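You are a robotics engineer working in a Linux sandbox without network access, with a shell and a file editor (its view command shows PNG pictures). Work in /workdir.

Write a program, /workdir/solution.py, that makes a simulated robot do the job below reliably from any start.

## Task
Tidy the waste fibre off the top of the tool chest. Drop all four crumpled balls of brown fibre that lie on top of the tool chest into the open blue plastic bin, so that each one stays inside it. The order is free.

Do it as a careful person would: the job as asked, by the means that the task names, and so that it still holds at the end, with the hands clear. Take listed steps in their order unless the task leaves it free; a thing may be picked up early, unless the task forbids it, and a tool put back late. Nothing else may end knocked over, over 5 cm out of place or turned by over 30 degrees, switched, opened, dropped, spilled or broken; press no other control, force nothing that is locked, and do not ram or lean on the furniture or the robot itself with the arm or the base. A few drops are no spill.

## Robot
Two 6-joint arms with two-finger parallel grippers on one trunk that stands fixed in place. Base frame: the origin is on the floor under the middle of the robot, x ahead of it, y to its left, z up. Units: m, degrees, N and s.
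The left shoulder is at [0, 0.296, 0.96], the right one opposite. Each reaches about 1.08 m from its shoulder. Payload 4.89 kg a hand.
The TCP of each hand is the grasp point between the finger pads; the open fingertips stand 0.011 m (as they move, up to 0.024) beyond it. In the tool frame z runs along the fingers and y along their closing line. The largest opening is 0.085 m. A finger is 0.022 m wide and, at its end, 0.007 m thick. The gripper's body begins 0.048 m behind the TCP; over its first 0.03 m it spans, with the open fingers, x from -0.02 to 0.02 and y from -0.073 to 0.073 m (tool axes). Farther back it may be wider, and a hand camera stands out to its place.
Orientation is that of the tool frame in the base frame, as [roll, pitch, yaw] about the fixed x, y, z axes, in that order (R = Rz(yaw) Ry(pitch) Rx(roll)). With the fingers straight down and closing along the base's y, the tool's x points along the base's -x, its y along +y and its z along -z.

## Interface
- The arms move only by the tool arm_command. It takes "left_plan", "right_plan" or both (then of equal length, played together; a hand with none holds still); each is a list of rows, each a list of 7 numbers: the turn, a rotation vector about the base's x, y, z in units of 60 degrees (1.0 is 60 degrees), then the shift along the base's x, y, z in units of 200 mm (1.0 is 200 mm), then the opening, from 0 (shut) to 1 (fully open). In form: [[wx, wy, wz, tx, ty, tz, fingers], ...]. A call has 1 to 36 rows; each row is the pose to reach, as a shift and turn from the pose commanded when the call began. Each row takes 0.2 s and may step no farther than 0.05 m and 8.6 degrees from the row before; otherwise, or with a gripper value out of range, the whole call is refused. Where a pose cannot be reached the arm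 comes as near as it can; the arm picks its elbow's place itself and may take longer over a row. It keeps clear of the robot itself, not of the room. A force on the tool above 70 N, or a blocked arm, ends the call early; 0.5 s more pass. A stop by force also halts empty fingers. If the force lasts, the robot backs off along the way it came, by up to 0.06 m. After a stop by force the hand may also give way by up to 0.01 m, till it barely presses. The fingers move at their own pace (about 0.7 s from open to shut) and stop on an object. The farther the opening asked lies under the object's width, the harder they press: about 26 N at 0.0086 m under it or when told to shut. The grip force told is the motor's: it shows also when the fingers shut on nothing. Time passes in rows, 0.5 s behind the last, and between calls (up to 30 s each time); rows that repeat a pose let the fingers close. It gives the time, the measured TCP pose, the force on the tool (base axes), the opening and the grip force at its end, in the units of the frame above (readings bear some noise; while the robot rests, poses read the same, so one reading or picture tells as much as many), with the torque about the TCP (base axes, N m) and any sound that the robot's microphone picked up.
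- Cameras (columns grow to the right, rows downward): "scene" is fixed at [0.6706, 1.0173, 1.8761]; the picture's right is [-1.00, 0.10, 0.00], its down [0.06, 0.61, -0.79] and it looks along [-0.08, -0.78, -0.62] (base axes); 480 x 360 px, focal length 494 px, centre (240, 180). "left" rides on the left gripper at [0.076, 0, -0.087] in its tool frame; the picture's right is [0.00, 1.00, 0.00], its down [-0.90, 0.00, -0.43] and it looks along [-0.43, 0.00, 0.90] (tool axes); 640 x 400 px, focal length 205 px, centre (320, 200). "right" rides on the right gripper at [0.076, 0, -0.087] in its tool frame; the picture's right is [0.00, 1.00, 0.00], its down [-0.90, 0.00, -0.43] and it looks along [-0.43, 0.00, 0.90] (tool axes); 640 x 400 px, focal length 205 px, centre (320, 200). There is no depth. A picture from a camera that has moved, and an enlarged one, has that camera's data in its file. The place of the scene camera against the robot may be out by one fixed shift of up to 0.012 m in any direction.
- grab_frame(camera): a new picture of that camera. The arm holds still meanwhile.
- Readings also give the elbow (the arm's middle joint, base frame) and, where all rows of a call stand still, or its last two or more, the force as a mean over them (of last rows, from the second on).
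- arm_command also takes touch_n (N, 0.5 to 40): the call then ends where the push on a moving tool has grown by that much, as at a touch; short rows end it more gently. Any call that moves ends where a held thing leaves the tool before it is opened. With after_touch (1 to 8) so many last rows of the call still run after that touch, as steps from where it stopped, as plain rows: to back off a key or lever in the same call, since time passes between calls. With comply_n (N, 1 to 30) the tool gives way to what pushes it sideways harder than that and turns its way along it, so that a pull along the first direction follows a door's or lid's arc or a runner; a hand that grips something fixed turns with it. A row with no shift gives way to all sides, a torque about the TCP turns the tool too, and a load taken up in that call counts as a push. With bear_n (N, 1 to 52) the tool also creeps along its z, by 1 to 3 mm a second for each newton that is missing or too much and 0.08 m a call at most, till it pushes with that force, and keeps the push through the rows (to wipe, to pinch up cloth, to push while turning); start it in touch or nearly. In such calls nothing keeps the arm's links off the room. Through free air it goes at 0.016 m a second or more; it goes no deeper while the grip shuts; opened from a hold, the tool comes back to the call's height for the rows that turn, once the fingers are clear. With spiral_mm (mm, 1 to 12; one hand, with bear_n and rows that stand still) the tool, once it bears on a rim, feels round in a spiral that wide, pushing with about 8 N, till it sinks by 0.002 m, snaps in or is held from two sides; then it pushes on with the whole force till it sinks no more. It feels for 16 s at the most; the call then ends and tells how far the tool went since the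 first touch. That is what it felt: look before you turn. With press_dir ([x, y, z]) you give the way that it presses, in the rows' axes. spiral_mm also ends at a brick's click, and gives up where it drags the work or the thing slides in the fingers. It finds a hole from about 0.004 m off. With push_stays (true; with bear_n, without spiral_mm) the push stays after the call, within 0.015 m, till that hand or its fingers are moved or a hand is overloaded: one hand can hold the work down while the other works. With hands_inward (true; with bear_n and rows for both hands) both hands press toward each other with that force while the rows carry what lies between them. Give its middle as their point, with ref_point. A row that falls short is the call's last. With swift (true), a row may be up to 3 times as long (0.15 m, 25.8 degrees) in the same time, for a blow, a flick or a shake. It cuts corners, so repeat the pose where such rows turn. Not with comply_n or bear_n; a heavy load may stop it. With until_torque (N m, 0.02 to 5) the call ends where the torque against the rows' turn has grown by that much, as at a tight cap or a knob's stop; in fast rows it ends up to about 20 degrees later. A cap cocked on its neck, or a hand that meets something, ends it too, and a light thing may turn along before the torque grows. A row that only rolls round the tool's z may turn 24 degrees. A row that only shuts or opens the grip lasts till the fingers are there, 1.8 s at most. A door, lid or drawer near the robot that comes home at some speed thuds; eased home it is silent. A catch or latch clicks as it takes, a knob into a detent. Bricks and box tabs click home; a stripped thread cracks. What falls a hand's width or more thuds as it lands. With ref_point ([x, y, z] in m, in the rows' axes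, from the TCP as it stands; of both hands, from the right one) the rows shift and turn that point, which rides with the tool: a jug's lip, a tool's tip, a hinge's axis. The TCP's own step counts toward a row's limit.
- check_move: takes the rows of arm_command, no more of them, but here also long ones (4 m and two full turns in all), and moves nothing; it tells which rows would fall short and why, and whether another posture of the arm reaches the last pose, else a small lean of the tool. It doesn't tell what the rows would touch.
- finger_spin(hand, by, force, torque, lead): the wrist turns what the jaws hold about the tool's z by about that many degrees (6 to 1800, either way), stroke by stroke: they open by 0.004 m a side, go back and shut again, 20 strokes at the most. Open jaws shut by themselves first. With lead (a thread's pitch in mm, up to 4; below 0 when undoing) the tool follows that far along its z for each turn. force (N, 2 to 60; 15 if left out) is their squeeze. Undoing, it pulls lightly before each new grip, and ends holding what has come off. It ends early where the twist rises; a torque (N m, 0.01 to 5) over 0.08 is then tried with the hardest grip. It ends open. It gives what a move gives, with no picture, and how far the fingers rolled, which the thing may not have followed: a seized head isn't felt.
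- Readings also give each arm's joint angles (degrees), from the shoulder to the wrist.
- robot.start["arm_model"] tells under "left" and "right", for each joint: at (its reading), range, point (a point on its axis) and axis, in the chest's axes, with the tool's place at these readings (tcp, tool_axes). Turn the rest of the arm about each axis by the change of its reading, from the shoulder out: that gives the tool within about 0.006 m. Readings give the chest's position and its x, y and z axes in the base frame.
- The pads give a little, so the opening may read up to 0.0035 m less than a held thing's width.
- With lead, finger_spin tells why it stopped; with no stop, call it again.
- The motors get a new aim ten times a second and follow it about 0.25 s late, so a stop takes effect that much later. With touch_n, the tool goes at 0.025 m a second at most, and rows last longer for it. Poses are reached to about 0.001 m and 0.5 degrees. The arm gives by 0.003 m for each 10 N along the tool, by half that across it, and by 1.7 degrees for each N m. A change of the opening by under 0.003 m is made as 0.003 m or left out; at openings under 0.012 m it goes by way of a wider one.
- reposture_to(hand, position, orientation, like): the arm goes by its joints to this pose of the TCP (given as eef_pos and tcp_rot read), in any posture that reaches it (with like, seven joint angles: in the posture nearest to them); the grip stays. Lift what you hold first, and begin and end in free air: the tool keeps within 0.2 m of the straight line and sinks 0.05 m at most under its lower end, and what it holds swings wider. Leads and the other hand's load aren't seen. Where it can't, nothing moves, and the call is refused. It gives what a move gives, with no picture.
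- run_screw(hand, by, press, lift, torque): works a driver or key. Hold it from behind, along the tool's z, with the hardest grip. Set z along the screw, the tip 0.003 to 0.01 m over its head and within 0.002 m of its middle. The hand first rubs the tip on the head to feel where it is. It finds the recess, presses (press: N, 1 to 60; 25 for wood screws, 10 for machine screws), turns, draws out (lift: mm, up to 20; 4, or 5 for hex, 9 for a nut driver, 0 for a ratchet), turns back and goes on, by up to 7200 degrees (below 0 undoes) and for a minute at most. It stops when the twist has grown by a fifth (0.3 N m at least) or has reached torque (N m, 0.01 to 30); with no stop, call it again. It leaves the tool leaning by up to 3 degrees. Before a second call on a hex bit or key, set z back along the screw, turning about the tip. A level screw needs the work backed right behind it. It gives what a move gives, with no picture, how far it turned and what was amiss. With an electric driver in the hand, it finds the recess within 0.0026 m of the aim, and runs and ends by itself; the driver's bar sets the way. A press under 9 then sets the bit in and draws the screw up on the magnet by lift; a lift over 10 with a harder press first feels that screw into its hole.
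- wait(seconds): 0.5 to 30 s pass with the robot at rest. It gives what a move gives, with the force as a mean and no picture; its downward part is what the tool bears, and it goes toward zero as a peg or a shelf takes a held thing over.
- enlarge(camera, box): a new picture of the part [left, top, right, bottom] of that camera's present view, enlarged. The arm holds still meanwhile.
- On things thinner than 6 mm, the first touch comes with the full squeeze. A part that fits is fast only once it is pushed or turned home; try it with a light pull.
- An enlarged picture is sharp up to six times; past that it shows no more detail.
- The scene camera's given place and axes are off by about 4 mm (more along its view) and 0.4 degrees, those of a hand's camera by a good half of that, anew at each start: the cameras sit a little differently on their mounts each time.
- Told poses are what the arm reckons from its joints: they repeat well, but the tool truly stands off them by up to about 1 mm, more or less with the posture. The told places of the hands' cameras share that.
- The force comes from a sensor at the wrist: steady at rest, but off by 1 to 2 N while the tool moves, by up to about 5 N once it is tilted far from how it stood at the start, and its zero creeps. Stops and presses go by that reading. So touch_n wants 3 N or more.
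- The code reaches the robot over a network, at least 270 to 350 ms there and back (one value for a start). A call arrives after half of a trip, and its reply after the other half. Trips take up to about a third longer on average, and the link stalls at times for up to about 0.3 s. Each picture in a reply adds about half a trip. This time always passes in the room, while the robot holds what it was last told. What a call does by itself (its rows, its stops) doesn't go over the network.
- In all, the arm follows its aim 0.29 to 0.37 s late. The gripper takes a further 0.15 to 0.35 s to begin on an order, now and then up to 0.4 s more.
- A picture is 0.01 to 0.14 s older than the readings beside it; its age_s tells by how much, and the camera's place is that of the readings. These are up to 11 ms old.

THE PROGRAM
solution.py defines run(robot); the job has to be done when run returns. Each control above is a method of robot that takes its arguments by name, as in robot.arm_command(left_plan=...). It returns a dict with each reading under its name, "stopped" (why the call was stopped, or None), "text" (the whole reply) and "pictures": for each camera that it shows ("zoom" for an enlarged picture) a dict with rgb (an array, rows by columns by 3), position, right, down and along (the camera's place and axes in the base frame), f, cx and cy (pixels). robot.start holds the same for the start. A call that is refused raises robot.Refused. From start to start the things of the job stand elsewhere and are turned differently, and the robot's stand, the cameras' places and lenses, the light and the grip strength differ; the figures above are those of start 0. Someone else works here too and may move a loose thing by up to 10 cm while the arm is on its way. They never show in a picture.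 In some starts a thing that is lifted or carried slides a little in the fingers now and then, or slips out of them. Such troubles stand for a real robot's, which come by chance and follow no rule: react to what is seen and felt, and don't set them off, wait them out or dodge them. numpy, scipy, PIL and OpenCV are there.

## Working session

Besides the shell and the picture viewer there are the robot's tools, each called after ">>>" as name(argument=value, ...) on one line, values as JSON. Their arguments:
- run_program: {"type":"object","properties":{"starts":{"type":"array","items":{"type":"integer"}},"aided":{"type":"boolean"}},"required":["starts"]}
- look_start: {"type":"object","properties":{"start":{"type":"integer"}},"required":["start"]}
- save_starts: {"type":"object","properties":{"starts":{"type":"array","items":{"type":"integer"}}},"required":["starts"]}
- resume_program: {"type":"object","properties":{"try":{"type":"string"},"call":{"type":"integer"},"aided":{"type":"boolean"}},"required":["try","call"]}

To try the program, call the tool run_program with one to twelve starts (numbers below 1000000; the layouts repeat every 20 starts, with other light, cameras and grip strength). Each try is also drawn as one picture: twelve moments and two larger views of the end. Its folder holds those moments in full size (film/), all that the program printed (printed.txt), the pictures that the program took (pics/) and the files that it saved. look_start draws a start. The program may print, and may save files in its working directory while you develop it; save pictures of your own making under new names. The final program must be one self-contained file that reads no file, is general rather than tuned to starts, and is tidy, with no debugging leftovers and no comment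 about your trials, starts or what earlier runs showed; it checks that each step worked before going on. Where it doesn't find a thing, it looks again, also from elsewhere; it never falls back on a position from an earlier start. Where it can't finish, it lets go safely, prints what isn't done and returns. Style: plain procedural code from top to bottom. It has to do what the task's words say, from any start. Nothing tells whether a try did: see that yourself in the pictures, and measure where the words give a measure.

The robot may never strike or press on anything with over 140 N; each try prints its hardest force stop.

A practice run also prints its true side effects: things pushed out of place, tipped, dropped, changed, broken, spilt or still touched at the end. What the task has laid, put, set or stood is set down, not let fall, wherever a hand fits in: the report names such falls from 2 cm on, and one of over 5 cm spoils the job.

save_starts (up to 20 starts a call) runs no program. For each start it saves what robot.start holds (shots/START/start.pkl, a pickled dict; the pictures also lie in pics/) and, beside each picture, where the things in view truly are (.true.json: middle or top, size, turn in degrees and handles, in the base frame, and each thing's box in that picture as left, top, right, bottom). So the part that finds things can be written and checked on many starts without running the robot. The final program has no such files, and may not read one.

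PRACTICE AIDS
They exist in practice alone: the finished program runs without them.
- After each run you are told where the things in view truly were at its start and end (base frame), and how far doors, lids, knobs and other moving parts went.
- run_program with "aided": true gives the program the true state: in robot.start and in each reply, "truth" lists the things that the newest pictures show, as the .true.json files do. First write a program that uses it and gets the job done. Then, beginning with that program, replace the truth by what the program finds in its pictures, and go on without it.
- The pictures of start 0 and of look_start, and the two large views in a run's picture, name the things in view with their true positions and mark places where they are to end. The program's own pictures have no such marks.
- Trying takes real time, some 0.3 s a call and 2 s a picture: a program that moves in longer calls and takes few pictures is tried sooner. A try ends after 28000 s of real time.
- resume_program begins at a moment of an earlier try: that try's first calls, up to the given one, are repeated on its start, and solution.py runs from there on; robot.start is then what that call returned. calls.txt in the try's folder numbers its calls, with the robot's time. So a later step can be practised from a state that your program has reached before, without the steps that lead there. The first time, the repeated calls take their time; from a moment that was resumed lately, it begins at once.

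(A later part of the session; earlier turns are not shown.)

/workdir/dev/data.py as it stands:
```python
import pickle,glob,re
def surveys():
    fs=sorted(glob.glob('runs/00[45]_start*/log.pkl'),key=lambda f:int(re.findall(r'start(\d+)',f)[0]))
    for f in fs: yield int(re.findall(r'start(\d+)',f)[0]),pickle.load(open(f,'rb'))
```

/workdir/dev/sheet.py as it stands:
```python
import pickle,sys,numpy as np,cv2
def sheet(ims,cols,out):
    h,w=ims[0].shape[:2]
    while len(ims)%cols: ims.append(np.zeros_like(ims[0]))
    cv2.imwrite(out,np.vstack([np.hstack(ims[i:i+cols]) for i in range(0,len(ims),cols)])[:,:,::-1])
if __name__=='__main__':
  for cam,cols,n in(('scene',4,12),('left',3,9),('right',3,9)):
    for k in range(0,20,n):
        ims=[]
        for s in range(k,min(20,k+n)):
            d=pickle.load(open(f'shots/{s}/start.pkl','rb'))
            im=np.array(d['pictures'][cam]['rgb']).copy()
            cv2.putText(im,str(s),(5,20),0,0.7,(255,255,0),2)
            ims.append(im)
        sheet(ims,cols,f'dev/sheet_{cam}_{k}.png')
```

```bash
cd /workdir; cat > dev/main.py <<'E'
"""Drop the four fibre balls from the top of the tool chest into the blue bin.

The pictures are laid onto a map of the chest's top, where the balls (brown), the bin (blue) and
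the pipe offcut (white) are found. For each ball a hand and an attitude are chosen that keep clear
of everything else. The hand looks again at each stage of its way, as things may have been moved.

A pose is six numbers: the TCP (m), the tool's tilt from straight down as a turn about the base's
x and y, and its yaw (degrees).
"""
import itertools

import cv2
import numpy as np
from scipy.spatial.transform import Rotation

HANDS = ("left", "right")
SIDE = {"left": 1.0, "right": -1.0}
BALLS = 4
ROUNDS = 16

# Sizes of the things (m).
BALL_RADIUS = 0.025
BALL_AREA = 0.0025
BIN_HALF = np.array([0.075, 0.1175])
BIN_HEIGHT, BIN_LOW_END, BIN_WALL, BIN_LEDGE = 0.125, 0.07, 0.005, 0.016
PIPE_RADIUS, PIPE_HEIGHT = 0.02, 0.04
LIP_WIDTH, LIP_HEIGHT = 0.01, 0.012
WALL_GAP = 0.03

# The arm and the hand (m).
UPPER_ARM, FOREARM, SHOULDER_OFFSET, WRIST_LINK, TOOL_LENGTH = 0.425, 0.392, 0.134, 0.1, 0.242
FULL_STRETCH = 0.805
OPEN = 0.085
GRASP_HEIGHT = 0.028
CARRY_HEIGHT = BIN_HEIGHT + 0.07
AMPLE_ROOM = 0.02
TOUCH = 6.0
DOWN = Rotation.from_euler("y", 180, degrees=True)

# Where the hands look over the whole top, and where one waits while the other works.
SURVEY = {"left": (0.56, 0.23, 1.40, 0, -6, 0), "right": (0.56, -0.19, 1.40, 0, -6, 0)}
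ASIDE = {"left": (0.54, 0.42, 1.40, 0, -6, 0), "right": (0.54, -0.38, 1.40, 0, -6, 0)}

# The map: rows run along the base's x, columns along its y.
CELL = 0.002
CORNER = np.array([0.25, -0.65])
GRID = CORNER + CELL * np.stack(np.mgrid[:500, :676], axis=-1).astype(np.float32)


# ---------------------------------------------------------------- geometry

def rotation(pose):
    """The tool's rotation for one pose or an array of poses."""
    pose = np.asarray(pose, float)
    tilt = Rotation.from_rotvec(pose[..., 3:6] * [1, 1, 0], degrees=True)
    yaw = Rotation.from_rotvec(pose[..., 3:6] * [0, 0, 1], degrees=True)
    return tilt * yaw * DOWN


def measured_pose(world, hand):
    """The pose as read; the last joint tells which way round the yaw is wound."""
    reading = world["reading"]
    turn = Rotation.from_euler("xyz", reading[hand + "_tcp_rot"], degrees=True) * DOWN.inv()
    _, _, z, w = turn.as_quat()
    joints = reading[hand + "_joint angles"]
    wound = SIDE[hand] * (joints[6] - joints[0])
    yaw = wound + (np.degrees(2 * np.arctan2(z, w)) - wound + 180) % 360 - 180
    tilt = (turn * Rotation.from_euler("z", -yaw, degrees=True)).as_rotvec(degrees=True)
    return np.array([*reading[hand + "_eef_pos"], tilt[0], tilt[1], yaw])


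def backed_off(pose, distance):
    """The pose drawn back along the fingers."""
    pose = np.array(pose, float)
    pose[..., :3] -= np.asarray(distance)[..., None] * rotation(pose).apply([0, 0, 1])
    return pose


def overhead(world, pose):
    """The pose drawn back along the fingers up to the carrying height."""
    pose = np.asarray(pose, float)
    rise = world["z"] + CARRY_HEIGHT - pose[..., 2]
    return backed_off(pose, rise / -rotation(pose).apply([0, 0, 1])[..., 2])


def at_height(pose, z):
    pose = np.array(pose, float)
    pose[..., 2] = z
    return pose


def solve_arm(world, hand, poses):
    """Whether each pose is within reach, and the arm's links there as (start, end, radius)."""
    poses = np.atleast_2d(poses)
    axes = rotation(poses).as_matrix()
    base = world["base"][hand]
    wrist = poses[:, :3] - TOOL_LENGTH * axes[:, :, 2]
    dx, dy, _ = (wrist - base).T
    heading = np.arctan2(dy, dx) + SIDE[hand] * np.arcsin(SHOULDER_OFFSET / np.hypot(dx, dy))
    across = np.column_stack([-np.sin(heading), np.cos(heading), np.zeros(len(poses))])
    outward = SIDE[hand] * across
    link = np.cross(axes[:, :, 2], across)
    link /= np.linalg.norm(link, axis=1, keepdims=True)
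    knuckle = wrist - WRIST_LINK * link
    forearm_end = knuckle + SHOULDER_OFFSET * outward
    stretch = np.linalg.norm(forearm_end - base, axis=1, keepdims=True)
    line = (forearm_end - base) / stretch
    along = np.minimum((stretch ** 2 + UPPER_ARM ** 2 - FOREARM ** 2) / (2 * stretch), UPPER_ARM)
    elbow = base + along * line + np.sqrt(UPPER_ARM ** 2 - along ** 2) * np.cross(line, across)
    roll = np.degrees(np.arctan2((axes[:, :, 1] * link).sum(1), -(axes[:, :, 0] * link).sum(1)))
    wound = poses[:, 5] - np.degrees(heading)
    roll = wound + (-roll - wound + 180) % 360 - 180
    reached = (stretch[:, 0] < FULL_STRETCH) & (np.abs(roll) < 168)
    inset = -SHOULDER_OFFSET * outward
    links = [(wrist + 0.09 * axes[:, :, 2], wrist - 0.03 * axes[:, :, 2], 0.044),
             (wrist, knuckle - 0.03 * link, 0.046),
             (knuckle - 0.03 * outward, forearm_end + 0.01 * outward, 0.05),
             (forearm_end, elbow, 0.05),
             (elbow + 0.02 * outward, elbow + 1.2 * inset, 0.07),
             (elbow + inset, base + inset, 0.065)]
    return reached, links


def block(xs, y_from, y_to, zs):
    """Points over a block in the tool frame whose range in y runs from y_from to y_to along z."""
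    def steps(span):
        return np.linspace(0, 1, int(np.ceil(abs(span[1] - span[0]) / 0.014)) + 1)

    u, v, w = np.meshgrid(steps(xs), steps(max(y_from, y_to, key=np.ptp)), steps(zs))
    skin = (u % 1 == 0) | (v % 1 == 0) | (w % 1 == 0)
    u, v, w = u[skin], v[skin], w[skin]
    y = (1 - w) * np.interp(v, (0, 1), y_from) + w * np.interp(v, (0, 1), y_to)
    return np.column_stack([np.interp(u, (0, 1), xs), y, np.interp(w, (0, 1), zs)])


def fingertip(width):
    """How far the fingertips stand beyond the TCP at this opening."""
    return np.interp(width, (0, 0.042, 0.068, OPEN), (0.024, 0.022, 0.017, 0.011))


def hand_blocks(width):
    """The fingers, the palm, the body, the box on it, and the camera with its stalk."""
    half, tip = width / 2, fingertip(width)
    pad, knee = (half, half + 0.008), (half - 0.002, half + 0.032)
    finger = [block((-0.011, 0.011), pad, (half, half + 0.014), (tip, tip - 0.01)),
              block((-0.011, 0.011), (half, half + 0.014), (half, half + 0.016), (tip - 0.01, tip - 0.04)),
              block((-0.014, 0.014), (half - 0.002, half + 0.016), knee, (tip - 0.038, tip - 0.048)),
              block((-0.02, 0.02), knee, (0.005, 0.068), (tip - 0.048, -0.097))]
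    body = [block((-0.02, 0.02), (-0.02, 0.02), (-0.042, 0.042), (-0.048, -0.085)),
            block((-0.0375, 0.0375), (-0.032, 0.032), (-0.032, 0.032), (-0.1, -0.16)),
            block((-0.055, -0.03), (-0.017, 0.017), (-0.017, 0.017), (-0.084, -0.123)),
            block((0.0375, 0.065), (-0.006, 0.006), (-0.006, 0.006), (-0.102, -0.128)),
            block((0.064, 0.098), (-0.013, 0.013), (-0.013, 0.013), (-0.084, -0.117))]
    return finger + [part * [1, -1, 1] for part in finger] + body


def ball_points(radius):
    points = np.array([p for p in itertools.product((-1, 0, 1), repeat=3) if any(p)], float)
    return radius * points / np.linalg.norm(points, axis=1, keepdims=True)


def bin_axes(bin_pose):
    """Columns: the bin's short axis and its long axis, which points away from the low end."""
    c, s = np.cos(np.radians(bin_pose[2])), np.sin(np.radians(bin_pose[2]))
    return np.array([[c, -s], [s, c]])


def in_bin_frame(world, xy):
    return (xy - world["bin"][:2]) @ bin_axes(world["bin"])


def outside_bin(world, xy):
    """Distance from the bin's footprint, below zero within it."""
    return outside_box(in_bin_frame(world, xy), BIN_HALF)


def outside_top(world, xy):
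    """Distance from the outer edge of the chest's top, below zero within it."""
    return outside_box((xy - world["middle"]) @ world["axes"], world["half"])


def outside_box(local, half):
    over = np.abs(local) - half
    return prism_distance(over[..., 0], over[..., 1])


def prism_distance(beside, above):
    """Signed distance to a solid, given the signed distances to two of its bounds."""
    return np.hypot(np.maximum(beside, 0), np.maximum(above, 0)) + np.minimum(np.maximum(beside, above), 0)


def clearance(world, points, balls=(), into_bin=False):
    """Distance of each point from the wall, the chest, the bin, the pipe and the given balls.

    The chest's heights are known best, so they count as a little farther than they are.
    """
    xy, height = points[..., :2], points[..., 2] - world["z"]
    wall = world["half"][0] + WALL_GAP - (xy - world["middle"]) @ world["axes"][:, 0]
    lip = prism_distance(-outside_top(world, xy) - LIP_WIDTH, height - LIP_HEIGHT - 0.002) + 0.008
    if into_bin:
        inside = -outside_box(in_bin_frame(world, xy) + [0, (BIN_LEDGE - BIN_WALL) / 2],
                              BIN_HALF - [BIN_WALL, (BIN_LEDGE + BIN_WALL) / 2])
        distances = [wall, height - BIN_WALL, prism_distance(inside, height - BIN_HEIGHT)]
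    else:
        distances = [wall, 3 * height + 0.005, lip, prism_distance(outside_bin(world, xy), height - BIN_HEIGHT)]
    if world["pipe"] is not None:
        beside = np.linalg.norm(xy - world["pipe"][:2], axis=-1) - PIPE_RADIUS
        distances.append(prism_distance(beside, height - PIPE_HEIGHT))
    for ball in balls:
        centre = [*ball["xy"], world["z"] + BALL_RADIUS]
        distances.append(np.linalg.norm(points - centre, axis=-1) - BALL_RADIUS)
    return np.min(distances, axis=0)


def room(world, hand, poses, tool_points, balls=(), into_bin=False):
    """The least clearance of the given points of the tool, and of the arm, over these poses."""
    poses = np.atleast_2d(poses)
    points = poses[:, None, :3] + tool_points @ rotation(poses).as_matrix().transpose(0, 2, 1)
    least = clearance(world, points, balls, into_bin).min()
    for start, end, radius in solve_arm(world, hand, poses)[1][:4]:
        least = min(least, clearance(world, np.linspace(start, end, 10)).min() - radius - 0.005)
    return least


# ---------------------------------------------------------------- seeing

def project(picture, points):
    """Pixel coordinates and depth of points in the base frame."""
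    offset = points - np.asarray(picture["position"])
    depth = offset @ np.asarray(picture["along"])
    scale = picture["f"] / np.maximum(depth, 1e-3)
    u = picture["cx"] - 0.5 + scale * (offset @ np.asarray(picture["right"]))
    v = picture["cy"] - 0.5 + scale * (offset @ np.asarray(picture["down"]))
    return np.stack([u, v], axis=-1), depth


def robot_mask(world, camera, picture):
    """The pixels that the robot, and a ball that it holds, may cover."""
    mask = np.zeros(np.shape(picture["rgb"])[:2], np.uint8)
    for hand in HANDS:
        pose = measured_pose(world, hand)
        parts = hand_blocks(world["reading"][hand + "_grip_width"])
        if camera == hand:
            parts = parts[:-2]
        if world["holder"] == hand:
            parts.append(ball_points(0.045))
        parts = [pose[:3] + rotation(pose).apply(part) for part in parts]
        if camera != hand:
            parts += [(np.linspace(start, end, 8) + ball_points(1.25 * radius)).reshape(-1, 3)
                      for start, end, radius in solve_arm(world, hand, pose)[1]]
        for part in parts:
            pixels, depth = project(picture, part)
            if np.count_nonzero(depth > 0.01) > 2:
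                cv2.fillConvexPoly(mask, cv2.convexHull(pixels[depth > 0.01].astype(np.int32)), 1)
    return cv2.dilate(mask, disc(6)) > 0


def disc(radius):
    return cv2.getStructuringElement(cv2.MORPH_ELLIPSE, (2 * radius + 1, 2 * radius + 1))


def opened(mask, radius):
    return cv2.morphologyEx(mask.astype(np.uint8), cv2.MORPH_OPEN, disc(radius)) > 0


def closed(mask, radius):
    return cv2.morphologyEx(mask.astype(np.uint8), cv2.MORPH_CLOSE, disc(radius)) > 0


def blobs(mask, least_area):
    """The connected parts of a map as masks, the largest first."""
    _, labels, stats, _ = cv2.connectedComponentsWithStats(mask.astype(np.uint8))
    areas = stats[1:, cv2.CC_STAT_AREA] * CELL ** 2
    return [labels == i + 1 for i in np.argsort(-areas) if areas[i] >= least_area]


def colours(rgb):
    """Masks of brown and of blue, by ratios of the channels so that the brightness doesn't matter."""
    red, green, blue = np.moveaxis(rgb, -1, 0)
    warm = (red - blue) / (red + blue + 12)
    ruddy = (red - green) / (red + green + 12)
    return (warm > 0.11) & (ruddy > 0.06), warm < -0.15


def make_view(world, camera, picture, z):
    """A picture laid onto the level plane at height z."""
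    pixels, depth = project(picture, np.dstack([GRID, np.full(GRID.shape[:2], z, np.float32)]))
    pixels = np.clip(pixels, -10, 10000).astype(np.float32)
    rgb = cv2.GaussianBlur(np.asarray(picture["rgb"], np.float32), (0, 0), 0.8)
    rgb = cv2.remap(rgb, pixels, None, cv2.INTER_LINEAR, borderMode=cv2.BORDER_REPLICATE)
    free = (~robot_mask(world, camera, picture)).astype(np.uint8)
    seen = (cv2.remap(free, pixels, None, cv2.INTER_NEAREST) > 0) & (depth > 0.02)
    rgb = cv2.GaussianBlur(rgb, (0, 0), 0.8) * world["balance"].get(camera, 1.0)
    brown, blue = colours(rgb)
    return {"camera": camera, "eye": np.asarray(picture["position"], float), "z": z, "seen": seen,
            "rgb": rgb, "grey": rgb.mean(axis=2), "brown": brown, "blue": blue}


def top_outline(view):
    """The outline of the dark top with what stands on it, as points on the view's plane."""
    grey = view["grey"][view["seen"]]
    dark = view["grey"] < 0.6 * np.percentile(grey, 75)
    parts = blobs(opened((dark | view["blue"] | view["brown"]) & view["seen"], 12), 0.1)
    if not parts:
        return None
    contours, _ = cv2.findContours(parts[0].astype(np.uint8), cv2.RETR_EXTERNAL, cv2.CHAIN_APPROX_NONE)
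    columns, rows = max(contours, key=len)[:, 0].T
    true_edge = cv2.erode(view["seen"].astype(np.uint8), disc(2))[rows, columns] > 0
    return GRID[rows, columns][true_edge]


def straight_edges(points):
    """The offsets of the strongest straight edges on both sides, along x and along y, and their strength."""
    edges, strength = np.zeros((2, 2)), 0
    for axis, side in itertools.product((0, 1), (0, 1)):
        values = points[:, axis]
        values = np.sort(values[(values > (values.min() + values.max()) / 2) == side])
        votes = np.searchsorted(values, values + 0.003) - np.searchsorted(values, values - 0.003)
        edges[axis, side] = values[np.abs(values - values[votes.argmax()]) < 0.004].mean()
        strength += votes.max()
    return edges, strength


def find_top(world, pictures):
    """Find the chest's top in the pictures of both hands; their parallax gives its height, if not yet felt."""
    views = [make_view(world, hand, pictures[hand], world["z"] + LIP_HEIGHT / 2) for hand in HANDS]
    outlines = [top_outline(view) for view in views]
    if any(outline is None or len(outline) < 300 for outline in outlines):
        return False
    axes = max((bin_axes((0, 0, yaw)) for yaw in sorted(np.arange(-15, 15.1, 0.5), key=abs)),
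               key=lambda axes: sum(straight_edges(outline @ axes)[1] for outline in outlines))
    left, right = (straight_edges(outline @ axes)[0] for outline in outlines)
    low, high = ((left + right) / 2).T
    if np.abs(left - right)[0].max() > 0.03 or (high - low).min() < 0.3:
        return False
    world.update(axes=axes, middle=axes @ (low + high) / 2, half=(high - low) / 2)
    baseline = (views[0]["eye"] - views[1]["eye"])[:2] @ axes[:, 1]
    parallax = (right - left)[1].mean()
    world["height_error"] = (views[0]["eye"][2] - views[0]["z"]) * parallax / (baseline + parallax)
    return True


def white_balance(world, pictures):
    """Gains that make the mat on the top grey in each camera."""
    for camera, picture in pictures.items():
        world["balance"].pop(camera, None)
        view = make_view(world, camera, picture, world["z"])
        mat = view["seen"] & ~view["blue"] & (outside_top(world, GRID) < -0.03)
        if np.count_nonzero(mat) > 2000:
            colour = np.median(view["rgb"][mat], axis=0)
            world["balance"][camera] = (colour.mean() / colour).astype(np.float32)


def bin_faces(world, pose):
    """The floor and the four walls of the bin."""
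    corners = pose[:2] + (BIN_HALF * [[-1, -1], [1, -1], [1, 1], [-1, 1]]) @ bin_axes(pose).T
    z = world["z"]
    faces = [np.column_stack([corners, [z] * 4])]
    for i, height in enumerate((BIN_LOW_END, BIN_HEIGHT, BIN_HEIGHT, BIN_HEIGHT)):
        a, b = corners[i], corners[(i + 1) % 4]
        faces.append(np.array([[*a, z], [*b, z], [*b, z + height], [*a, z + height]]))
    return faces


def pipe_faces(world, pose):
    angles = np.linspace(0, 2 * np.pi, 12, endpoint=False)
    ring = pose[:2] + PIPE_RADIUS * np.column_stack([np.cos(angles), np.sin(angles)])
    return [np.vstack([np.column_stack([ring, [world["z"] + h] * 12]) for h in (0, PIPE_HEIGHT)])]


def silhouette(view, faces):
    """The cells of a view that convex faces cover."""
    mask = np.zeros(GRID.shape[:2], np.uint8)
    eye = view["eye"]
    for face in faces:
        scale = (eye[2] - view["z"]) / np.maximum(eye[2] - face[:, 2:], 0.005)
        cells = (eye[:2] + (face[:, :2] - eye[:2]) * scale - CORNER) / CELL
        cv2.fillConvexPoly(mask, cv2.convexHull(np.round(16 * cells[:, ::-1]).astype(np.int32)), 1, shift=4)
    return mask


def fit_shape(world, views, evidence, faces, starts, turns):
    """The pose (x, y, yaw) whose silhouettes cover the most evidence, and that evidence in square metres."""
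    def score(pose):
        shape = faces(world, pose)
        masks = [silhouette(view, shape) for view in views]
        return CELL ** 2 * sum(cv2.mean(e, m)[0] * cv2.countNonZero(m) for e, m in zip(evidence, masks))

    def climb(pose, sizes):
        best = score(pose)
        for size in sizes:
            moves = [size * np.array([x, y, 0]) for x, y in itertools.product((-1, 0, 1), repeat=2) if x or y]
            moves += [np.array([0, 0, sign * 500 * size]) for sign in (-1, 1) if turns]
            improved = True
            while improved:
                improved = False
                for step in moves:
                    value = score(pose + step)
                    if value > best + 1e-6:
                        pose, best, improved = pose + step, value, True
        return pose, best

    starts = sorted((np.array(start, float) for start in starts), key=score, reverse=True)[:4]
    pose, _ = max((climb(start, (0.012, 0.005)) for start in starts), key=lambda fit: fit[1])
    ends = [pose, pose + [0, 0, 180]] if turns else [pose]
    return max((climb(end, (0.004, 0.002, 0.001)) for end in ends), key=lambda fit: fit[1])


def blob_middle(view, blob, z):
    """Where the ray through the middle of a blob passes height z."""
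    rays = np.column_stack([GRID[blob], np.full(np.count_nonzero(blob), view["z"])]) - view["eye"]
    ray = (rays / np.linalg.norm(rays, axis=1, keepdims=True) ** 4).sum(axis=0)
    return (view["eye"] + ray * (z - view["eye"][2]) / ray[2])[:2]


def detail(view):
    """How much each cell of a view is to be trusted: near and seen from above is best."""
    height = view["eye"][2] - view["z"]
    weight = height ** 2 / (((GRID - view["eye"][:2].astype(np.float32)) ** 2).sum(axis=2) + height ** 2) ** 1.5
    return (weight * (0.1 if view["camera"] == "scene" else 1.0)).astype(np.float32)


def find_bin(world, views):
    evidence, starts = [], []
    for view in views:
        blue = opened(closed(view["blue"], 2), 5) & view["seen"]
        plain = view["seen"] & ~view["blue"] & ~view["brown"]
        evidence.append((blue.astype(np.float32) - plain) * np.minimum(detail(view), 2.0))
        for blob in blobs(blue & (outside_top(world, GRID) < 0.1), 0.008)[:1]:
            middle = blob_middle(view, blob, world["z"] + BIN_HEIGHT / 2)
            starts += [(*middle, yaw) for yaw in range(0, 180, 15)]
    if not starts:
        return
    if world["bin"] is not None:
        starts.append(world["bin"])
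    pose, support = fit_shape(world, views, evidence, bin_faces, starts, turns=True)
    if support > 0.02 and outside_top(world, pose[:2]) < 0:
        world["bin"] = pose


def find_pipe(world, views):
    evidence, starts = [], []
    for view in views:
        eye = view["eye"]
        on_mat = eye[:2] + (GRID - eye[:2]) * (eye[2] - world["z"]) / (eye[2] - view["z"])
        over_mat = np.maximum(outside_top(world, on_mat), outside_top(world, GRID)) < -LIP_WIDTH - 0.006
        behind_bin = cv2.dilate(silhouette(view, bin_faces(world, world["bin"])), disc(4)) > 0
        known = view["seen"] & over_mat & ~behind_bin & ~closed(view["brown"], 5) & ~view["blue"]
        level = np.median(view["grey"][known]) if known.any() else 255
        bright = opened(closed(view["grey"] > min(2.3 * level, level + 80), 5), 3) & known
        evidence.append(bright.astype(np.float32) - 0.5 * (known & ~bright).astype(np.float32))
        starts += [(*blob_middle(view, blob, view["z"]), 0) for blob in blobs(bright, 0.0003)[:3]]
    if starts:
        pose, support = fit_shape(world, views, evidence, pipe_faces, starts, turns=False)
        if support > 0.0005:
            world["pipe"] = pose


def find_balls(world, views):
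    """Renew each cell of the map from the view that sees it best, then part the brown cells into balls."""
    best = np.zeros(GRID.shape[:2], np.float32)
    walls = bin_faces(world, world["bin"])[1:]
    for wall in walls:
        wall[:2, 2] += BALL_RADIUS
    for view in views:
        weight = detail(view) * view["seen"] * (silhouette(view, walls) == 0)
        better = weight > best
        world["brown"][better] = opened(closed(view["brown"], 2), 2)[better]
        world["eye"][better] = view["eye"]
        best = np.maximum(best, weight)
    brown = world["brown"] & (outside_top(world, GRID) < 0.02)
    within = outside_bin(world, GRID) < 0
    world["loose"] = part_into_balls(world, brown & ~within)
    world["binned"] = part_into_balls(world, brown & within)


def part_into_balls(world, brown):
    """The middle and the outline of each ball, as they would be seen from straight above."""
    balls = []
    for blob in blobs(opened(brown, 3), 0.0005):
        cells = GRID[blob].astype(float)
        rays = np.column_stack([cells, np.full(len(cells), world["z"] + BALL_RADIUS)]) - world["eye"][blob]
        distance = np.linalg.norm(rays, axis=1)
        steepness = -rays[:, 2] / distance
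        count = int(np.clip(steepness.sum() * CELL ** 2 / BALL_AREA + 0.45, 1, BALLS))
        cv2.setRNGSeed(0)
        labels = cv2.kmeans(cells.astype(np.float32), count, None, (cv2.TERM_CRITERIA_MAX_ITER, 20, 0), 4,
                            cv2.KMEANS_PP_CENTERS)[1].ravel()
        for own in (labels == i for i in range(count)):
            middle = np.average(cells[own], axis=0, weights=(steepness / distance ** 3)[own])
            slant = (rays[own, :2] / distance[own, None]).mean(axis=0)
            outline = cells[own] - middle
            outline -= np.outer(outline @ slant, slant) / (1 + steepness[own].mean())
            balls.append({"xy": middle, "spread": np.cov(outline.T), "area": steepness[own].sum() * CELL ** 2})
    return balls


def take_pictures(robot, cameras):
    return {camera: robot.grab_frame(camera=camera)["pictures"][camera] for camera in cameras}


def update(world, pictures):
    """Find the bin, the pipe and the balls; what is out of sight stays as it was last seen."""
    views = [make_view(world, camera, picture, world["z"] + BALL_RADIUS) for camera, picture in pictures.items()]
    hand_views = [view for view in views if view["camera"] in HANDS]
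    find_bin(world, hand_views)
    if world["bin"] is not None:
        find_pipe(world, hand_views)
        find_balls(world, views)


def new_world(start):
    base = {hand: np.add(start["chest position"], start["arm_model"][hand]["point"][0]) for hand in HANDS}
    return {"reading": start, "base": base, "z": start["chest position"][2], "balance": {}, "holder": None,
            "bin": None, "pipe": None, "loose": [], "binned": [], "failed": [],
            "brown": np.zeros(GRID.shape[:2], bool), "eye": np.zeros((*GRID.shape[:2], 3), np.float32)}
E
cat > dev/t1.py <<'E'
import numpy as np,cv2,sys,time
sys.path.insert(0,'dev')
from data import surveys
from sheet import sheet
import main as S
np.set_printoptions(precision=4,suppress=True,linewidth=200)
ims=[]
for s,L in surveys():
    w=S.new_world(L['start']); w['reading']=L['state']; w['z']=0.96
    if s==0:
        for h in S.HANDS:
            p=S.measured_pose(w,h); ok,links=S.solve_arm(w,h,p); print(p,ok,links[3][1],L['state'][h+'_elbow'],L['state'][h+'_joint angles'])
    t=time.time()
    ok=S.find_top(w,L['pics'])
    if not ok:
        w.update(axes=np.eye(2),half=np.array([.222,.333]))
        vs=[S.make_view(w,h,L['pics'][h],0.966) for h in S.HANDS]
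        e=np.mean([S.straight_edges(S.top_outline(v))[0] for v in vs],0)
        w['middle']=np.array([e[0,1]-.222,e[1].mean()]); w['height_error']=9
    t1=time.time()
    S.white_balance(w,L['pics']); S.update(w,L['pics'])
    tb=[t for t in L['truth'] if t['name']=='parts bin'][0]
    balls=np.array([t['centre'][:2] for t in L['truth'] if 'clump' in t['name']])
    print(s,ok,w['middle'],w['half'],round(w['axes'][1,0],3),round(w['height_error'],4),'bin',np.round(1000*(w['bin'][:2]-tb['centre'][:2])),round((w['bin'][2]-tb['yaw']+180)%360-180,1),'pipe',w['pipe'][:2],
      'balls',len(w['loose']),len(w['binned']),[(int(1000*np.linalg.norm(balls-b['xy'],axis=1).min()),int(b['area']*1e4)) for b in w['loose']],'t %.1f %.1f'%(t1-t,time.time()-t1))
E
python3 dev/t1.py
```

```text
[  0.5797   0.2394   1.3999   0.1599 -11.9006  -0.1792] [ True] [[0.1359 0.4125 1.3779]] [0.135, 0.406, 1.378] [5.7, 10.3, 0.0, 42.3, 64.4, 91.3, 5.3]
[  0.5797  -0.1902   1.3998  -0.1007 -12.      -0.0105] [ True] [[ 0.1582 -0.4004  1.3728]] [0.1571, -0.3929, 1.373] [11.3, 13.6, 0.0, 38.0, 63.4, 92.5, 11.1]
0 True [0.7104 0.1033] [0.1716 0.4235] -0.009 -0.3425 bin [ 2. -2.] 0.5 pipe [0.8143 0.4352] balls 5 0 [(22, 20), (15, 22), (7, 31), (1, 30), (1, 23)] t 0.1 0.5
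1 True [0.742  0.0192] [0.2295 0.3369] 0.0 0.0002 bin [2. 2.] 1.0 pipe [0.8849 0.2723] balls 5 0 [(1, 37), (17, 20), (16, 20), (4, 34), (6, 23)] t 0.1 0.6
2 True [0.6906 0.0671] [0.2309 0.3409] 0.0 0.0048 bin [-1. -0.] 0.0 pipe [0.8339 0.2437] balls 6 0 [(19, 19), (17, 20), (19, 19), (15, 20), (6, 32), (4, 29)] t 0.1 0.6
3 False [0.6517 0.0661] [0.222 0.333] 0.0 9 bin [6. 0.] -0.5 pipe [0.7875 0.2233] balls 4 0 [(3, 38), (6, 32), (5, 31), (3, 28)] t 0.2 0.6
4 False [ 0.6862 -0.0281] [0.222 0.333] 0.0 9 bin [1. 4.] 0.5 pipe [0.788  0.2373] balls 4 0 [(6, 38), (5, 37), (1, 28), (2, 27)] t 0.2 0.6
5 True [0.7434 0.1017] [0.2307 0.3703] 0.0 -0.0724 bin [2. 1.] 0.0 pipe [0.8919 0.231 ] balls 6 0 [(27, 20), (17, 23), (25, 18), (13, 20), (8, 34), (3, 25)] t 0.1 0.6
6 True [0.6912 0.0774] [0.2269 0.3421] -0.009 -0.0094 bin [-0.  1.] 0.0 pipe [0.7523 0.2899] balls 5 0 [(18, 19), (15, 20), (8, 36), (3, 34), (1, 26)] t 0.1 0.5
7 False [0.6438 0.0574] [0.222 0.333] 0.0 9 bin [ 0. -2.] 0.0 pipe [0.7042 0.2371] balls 4 0 [(3, 37), (4, 33), (5, 31), (3, 26)] t 0.1 0.5
8 True [0.6943 0.0706] [0.2303 0.3412] 0.0 0.0077 bin [ 4. -0.] 0.5 pipe [0.8403 0.3671] balls 4 0 [(6, 34), (1, 37), (4, 31), (2, 25)] t 0.1 0.5
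9 True [0.6593 0.0919] [0.2147 0.4637] -0.009 -0.25 bin [-1. -2.] 0.5 pipe [0.8049 0.4478] balls 5 0 [(14, 21), (20, 18), (7, 37), (4, 37), (3, 31)] t 0.1 0.6
10 True [0.7434 0.0162] [0.2287 0.3388] 0.0 -0.001 bin [ 3. -1.] 0.5 pipe [0.8887 0.1732] balls 6 0 [(23, 19), (17, 19), (20, 19), (16, 20), (6, 32), (4, 27)] t 0.1 0.5
11 True [0.7433 0.0703] [0.2289 0.338 ] 0.009 -0.0074 bin [4. 3.] 1.0 pipe [0.9346 0.2893] balls 4 0 [(15, 31), (5, 38), (1, 34), (6, 30)] t 0.1 0.5
12 True [0.6908 0.0705] [0.2295 0.3402] 0.0 0.0008 bin [-0.  2.] 0.0 pipe [0.8368 0.3675] balls 4 0 [(1, 38), (7, 27), (4, 32), (5, 31)] t 0.1 0.5
13 True [0.6898 0.0186] [0.2289 0.3834] 0.0 -0.1295 bin [-1.  0.] -1.0 pipe [0.7812 0.1904] balls 6 0 [(22, 19), (17, 20), (20, 20), (17, 19), (3, 33), (9, 23)] t 0.1 0.6
14 False [0.6535 0.0162] [0.222 0.333] 0.0 9 bin [3. 2.] -0.5 pipe [0.7896 0.3044] balls 5 0 [(18, 18), (16, 20), (0, 37), (6, 31), (2, 28)] t 0.1 0.5
15 True [0.6884 0.1635] [0.2281 0.5363] 0.0 -0.0018 bin [-3. -3.] -0.5 pipe [0.8395 0.2346] balls 5 0 [(6, 35), (19, 19), (17, 19), (1, 32), (10, 33)] t 0.1 0.6
16 True [0.6858 0.0723] [0.1905 0.3392] 0.0 -0.0007 bin [6. 4.] 0.5 pipe [0.7949 0.2278] balls 4 0 [(4, 38), (5, 37), (4, 36), (7, 27)] t 0.1 0.5
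17 True [0.6915 0.022 ] [0.2283 0.3405] 0.0 0.003 bin [-1. -0.] 0.5 pipe [0.8692 0.2375] balls 4 0 [(4, 37), (1, 31), (1, 35), (7, 31)] t 0.1 0.6
18 True [ 0.6915 -0.0279] [0.2265 0.3378] -0.009 -0.008 bin [-1.  1.] -1.0 pipe [0.838 0.157] balls 4 0 [(10, 36), (4, 36), (3, 32), (1, 22)] t 0.1 0.5
19 True [0.7389 0.0595] [0.2272 0.3745] 0.0 -0.1 bin [4. 2.] 0.0 pipe [0.902  0.3889] balls 4 0 [(4, 35), (1, 37), (4, 32), (3, 29)] t 0.1 0.6
21 True [0.7404 0.0252] [0.2294 0.3402] -0.009 0.0124 bin [1. 3.] 0.0 pipe [0.8865 0.2764] balls 5 0 [(5, 37), (18, 20), (18, 19), (3, 34), (3, 23)] t 0.1 0.6
24 False [ 0.6883 -0.0312] [0.222 0.333] 0.0 9 bin [1. 3.] 0.5 pipe [0.7895 0.2327] balls 4 0 [(6, 36), (2, 38), (5, 31), (1, 28)] t 0.2 0.6
29 False [ 0.6545 -0.0306] [0.222 0.333] 0.0 9 bin [-1. -0.] -0.5 pipe [0.7881 0.2486] balls 5 0 [(15, 20), (19, 18), (8, 35), (0, 31), (4, 33)] t 0.2 0.6
31 True [0.7371 0.0605] [0.23   0.3391] 0.0 -0.005 bin [-2. -4.] 0.0 pipe [0.9302 0.2821] balls 4 0 [(22, 31), (3, 37), (8, 35), (5, 30)] t 0.1 0.5
```

```bash
cd /workdir; python3 - <<'E'
import re
s=open('dev/main.py').read()
a=s.index('def top_outline(view):'); b=s.index('def white_balance')
s=s[:a]+'''def lip_points(view):
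    """The cells on thin blue lines, such as the lip round the chest's top."""
    red, _, blue = np.moveaxis(view["rgb"], -1, 0)
    ridge = cv2.morphologyEx((blue - red) / (blue + red + 12), cv2.MORPH_TOPHAT, disc(8))
    return GRID[(ridge > 0.1) & view["seen"]]


def straight_edges(points):
    """The two strongest straight lines that lie far apart, across x and across y, and the strength of each."""
    edges, strength = np.zeros((2, 2)), np.zeros((2, 2))
    for axis in (0, 1):
        values = np.sort(points[:, axis])
        votes = np.searchsorted(values, values + 0.005) - np.searchsorted(values, values - 0.005)
        for side in (0, 1):
            peak = values[votes.argmax()]
            edges[axis, side], strength[axis, side] = values[np.abs(values - peak) < 0.009].mean(), votes.max()
            votes[np.abs(values - peak) < 0.38] = 0
    return np.sort(edges, axis=1), strength


def find_top(world, pictures):
    """Find the lip of the chest's top in the pictures of both hands; the parallax tells the top's height."""
    views = [make_view(world, hand, pictures[hand], world["z"]) for hand in HANDS]
    lips = [lip_points(view) for view in views]
    if min(len(lip) for lip in lips) < 500:
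        return None
    axes = max((turned_axes(yaw) for yaw in np.arange(-15, 15.1, 0.5)),
               key=lambda axes: sum(straight_edges(lip @ axes)[1].sum() for lip in lips))
    (left, left_strength), (right, right_strength) = (straight_edges(lip @ axes) for lip in lips)
    if np.abs(left - right)[0].max() > 0.02 or min(left_strength.min(), right_strength.min()) < 200:
        return None
    low, high = ((left + right) / 2).T
    world.update(axes=axes, middle=axes @ (low + high) / 2, half=(high - low) / 2)
    baseline = (views[0]["eye"] - views[1]["eye"])[:2] @ axes[:, 1]
    parallax = (right - left)[1].mean()
    return world["z"] + (views[0]["eye"][2] - world["z"]) * parallax / (baseline + parallax)


'''+s[b:]
s=s.replace('''def bin_axes(bin_pose):
    """Columns: the bin's short axis and its long axis, which points away from the low end."""
    c, s = np.cos(np.radians(bin_pose[2])), np.sin(np.radians(bin_pose[2]))
    return np.array([[c, -s], [s, c]])


def in_bin_frame(world, xy):
    return (xy - world["bin"][:2]) @ bin_axes(world["bin"])
''','''def turned_axes(yaw):
    """The x and y axes turned by this yaw, as columns."""
    c, s = np.cos(np.radians(yaw)), np.sin(np.radians(yaw))
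    return np.array([[c, -s], [s, c]])


def in_bin_frame(world, xy):
    """Coordinates across the bin and along it, away from its low end."""
    return (xy - world["bin"][:2]) @ turned_axes(world["bin"][2])
''').replace('@ bin_axes(pose).T','@ turned_axes(pose[2]).T').replace('BALL_AREA = 0.0025','BALL_AREA = 0.0031')
open('dev/main.py','w').write(s)
s=open('dev/t1.py').read()
a=s.index('    ok=S.find_top'); b=s.index('    t1=')
s=s[:a]+'''    ok=S.find_top(w,L['pics'])
    if not ok:
        w.update(axes=np.eye(2),half=np.array([.222,.333]))
        vs=[S.make_view(w,h,L['pics'][h],0.96) for h in S.HANDS]
        e=np.mean([S.straight_edges(S.lip_points(v))[0] for v in vs],0)
        w['middle']=np.array([0.635,e[1].mean()])
    w['height_error']=(ok or 9)-0.96
    vs=[S.make_view(w,h,L['pics'][h],0.96) for h in S.HANDS]
    ok=[S.straight_edges(S.lip_points(v))[1].min() for v in vs]
'''+s[b:]
open('dev/t1.py','w').write(s)
E
python3 dev/t1.py
```

```text
[  0.5797   0.2394   1.3999   0.1599 -11.9006  -0.1792] [ True] [[0.1359 0.4125 1.3779]] [0.135, 0.406, 1.378] [5.7, 10.3, 0.0, 42.3, 64.4, 91.3, 5.3]
[  0.5797  -0.1902   1.3998  -0.1007 -12.      -0.0105] [ True] [[ 0.1582 -0.4004  1.3728]] [0.1571, -0.3929, 1.373] [11.3, 13.6, 0.0, 38.0, 63.4, 92.5, 11.1]
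0 [np.float64(66.0), np.float64(50.0)] [0.635  0.0185] [0.222 0.333] 0.0 8.04 bin [ 2. -1.] 1.0 pipe [0.8307 0.2377] balls 4 0 [(5, 46), (7, 34), (0, 33), (0, 30)] t 0.3 0.6
1 [np.float64(923.0), np.float64(1011.0)] [0.7394 0.0178] [0.2226 0.3337] 0.0 0.0032 bin [2. 2.] 1.5 pipe [0.8847 0.2724] balls 4 0 [(1, 37), (2, 41), (4, 34), (6, 23)] t 0.2 0.6
2 [np.float64(825.0), np.float64(836.0)] [0.6875 0.0699] [0.224 0.336] 0.0 0.0058 bin [-1. -0.] 0.0 pipe [0.8338 0.2437] balls 4 0 [(4, 40), (1, 39), (6, 32), (4, 29)] t 0.2 0.5
3 [np.float64(79.0), np.float64(66.0)] [ 0.635  -0.0301] [0.222 0.333] 0.0 8.04 bin [5. 0.] -0.5 pipe [0.7898 0.2219] balls 4 0 [(3, 37), (6, 33), (5, 31), (3, 27)] t 0.2 0.5
4 [np.float64(73.0), np.float64(62.0)] [ 0.635  -0.0274] [0.222 0.333] 0.0 8.04 bin [1. 4.] 0.5 pipe [0.7878 0.2374] balls 4 0 [(6, 37), (5, 37), (1, 27), (2, 27)] t 0.3 0.6
5 [np.float64(592.0), np.float64(583.0)] [0.7427 0.0699] [0.2252 0.3364] 0.009 0.0064 bin [2. 1.] 0.0 pipe [0.8907 0.229 ] balls 4 0 [(8, 43), (5, 39), (8, 34), (3, 25)] t 0.2 0.5
6 [np.float64(932.0), np.float64(669.0)] [0.6855 0.0706] [0.2226 0.3334] 0.0 0.0048 bin [-0.  1.] 0.0 pipe [0.7523 0.29  ] balls 4 0 [(1, 39), (8, 36), (3, 34), (1, 26)] t 0.2 0.6
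7 [np.float64(59.0), np.float64(46.0)] [0.635  0.0181] [0.222 0.333] 0.0 8.04 bin [ 0. -2.] 0.0 pipe [0.7024 0.2369] balls 4 0 [(3, 37), (4, 33), (5, 30), (3, 25)] t 0.3 0.6
8 [np.float64(576.0), np.float64(798.0)] [0.6917 0.0706] [0.226  0.3375] 0.0 0.0087 bin [ 4. -0.] 0.5 pipe [0.8399 0.3675] balls 4 0 [(6, 34), (1, 37), (4, 31), (2, 25)] t 0.2 0.6
9 [np.float64(72.0), np.float64(53.0)] [ 0.635  -0.0317] [0.222 0.333] 0.0 8.04 bin [-1. -2.] 0.5 pipe [0.7879 0.2451] balls 4 0 [(1, 39), (7, 37), (4, 37), (3, 31)] t 0.3 0.6
10 [np.float64(1097.0), np.float64(1087.0)] [0.7423 0.0166] [0.2242 0.3348] 0.0 -0.0005 bin [ 3. -1.] 0.5 pipe [0.8886 0.1731] balls 4 0 [(8, 39), (4, 39), (6, 32), (4, 27)] t 0.2 0.5
11 [np.float64(615.0), np.float64(954.0)] [0.7426 0.0704] [0.2249 0.3353] 0.0 -0.0051 bin [4. 3.] 1.0 pipe [0.9356 0.2913] balls 4 0 [(15, 31), (5, 38), (1, 34), (6, 30)] t 0.2 0.5
12 [np.float64(827.0), np.float64(661.0)] [0.6883 0.0711] [0.2243 0.3354] 0.0 0.0009 bin [-0.  2.] 0.0 pipe [0.8367 0.3674] balls 4 0 [(1, 38), (7, 27), (4, 32), (5, 31)] t 0.2 0.6
13 [np.float64(484.0), np.float64(338.0)] [ 0.6876 -0.0284] [0.2245 0.3351] -0.009 0.0029 bin [-1.  0.] -1.0 pipe [0.781  0.1892] balls 4 0 [(1, 39), (8, 39), (3, 33), (9, 23)] t 0.2 0.6
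14 [np.float64(65.0), np.float64(52.0)] [0.635 0.017] [0.222 0.333] 0.0 8.04 bin [3. 2.] -0.5 pipe [0.7914 0.3027] balls 4 0 [(2, 39), (0, 37), (6, 31), (2, 28)] t 0.3 0.6
15 [np.float64(867.0), np.float64(891.0)] [ 0.6876 -0.0312] [0.2257 0.3371] 0.0 0.0029 bin [-2. -2.] -1.0 pipe [0.8382 0.2339] balls 4 0 [(6, 36), (5, 39), (1, 33), (10, 33)] t 0.2 0.6
16 [np.float64(120.0), np.float64(57.0)] [0.635  0.0734] [0.222 0.333] 0.0 8.04 bin [7. 5.] 0.5 pipe [0.7922 0.2294] balls 4 0 [(4, 38), (5, 38), (4, 36), (7, 27)] t 0.3 0.6
17 [np.float64(434.0), np.float64(255.0)] [0.6895 0.0188] [0.2257 0.336 ] -0.009 0.0047 bin [-1. -0.] 0.5 pipe [0.8699 0.2374] balls 4 0 [(4, 37), (2, 31), (1, 35), (7, 31)] t 0.2 0.6
18 [np.float64(485.0), np.float64(719.0)] [ 0.6893 -0.0301] [0.2234 0.3334] -0.009 -0.0064 bin [-1.  1.] -1.0 pipe [0.838 0.157] balls 4 0 [(10, 36), (4, 36), (3, 32), (1, 22)] t 0.2 0.5
19 [np.float64(517.0), np.float64(582.0)] [0.7392 0.0201] [0.2232 0.3346] 0.0 0.0034 bin [4. 1.] 0.0 pipe [0.9239 0.2349] balls 4 0 [(4, 35), (1, 37), (4, 32), (2, 29)] t 0.2 0.5
21 [np.float64(457.0), np.float64(700.0)] [0.7395 0.0233] [0.2252 0.3371] 0.0 0.0135 bin [1. 3.] 0.0 pipe [0.8865 0.2764] balls 4 0 [(5, 37), (7, 39), (3, 34), (3, 23)] t 0.2 0.6
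24 [np.float64(61.0), np.float64(34.0)] [ 0.635  -0.0308] [0.222 0.333] 0.0 8.04 bin [1. 2.] 0.5 pipe [0.7893 0.2327] balls 4 0 [(6, 36), (2, 37), (5, 30), (1, 28)] t 0.2 0.5
29 [np.float64(64.0), np.float64(60.0)] [ 0.635  -0.0294] [0.222 0.333] 0.0 8.04 bin [-1. -0.] -0.5 pipe [0.786  0.2485] balls 4 0 [(1, 39), (8, 35), (0, 31), (4, 33)] t 0.3 0.6
31 [np.float64(1031.0), np.float64(1023.0)] [0.7364 0.0631] [0.2232 0.3339] 0.0 -0.0055 bin [-2. -4.] 0.0 pipe [0.9312 0.2858] balls 4 0 [(22, 31), (3, 37), (8, 35), (5, 30)] t 0.2 0.5
```

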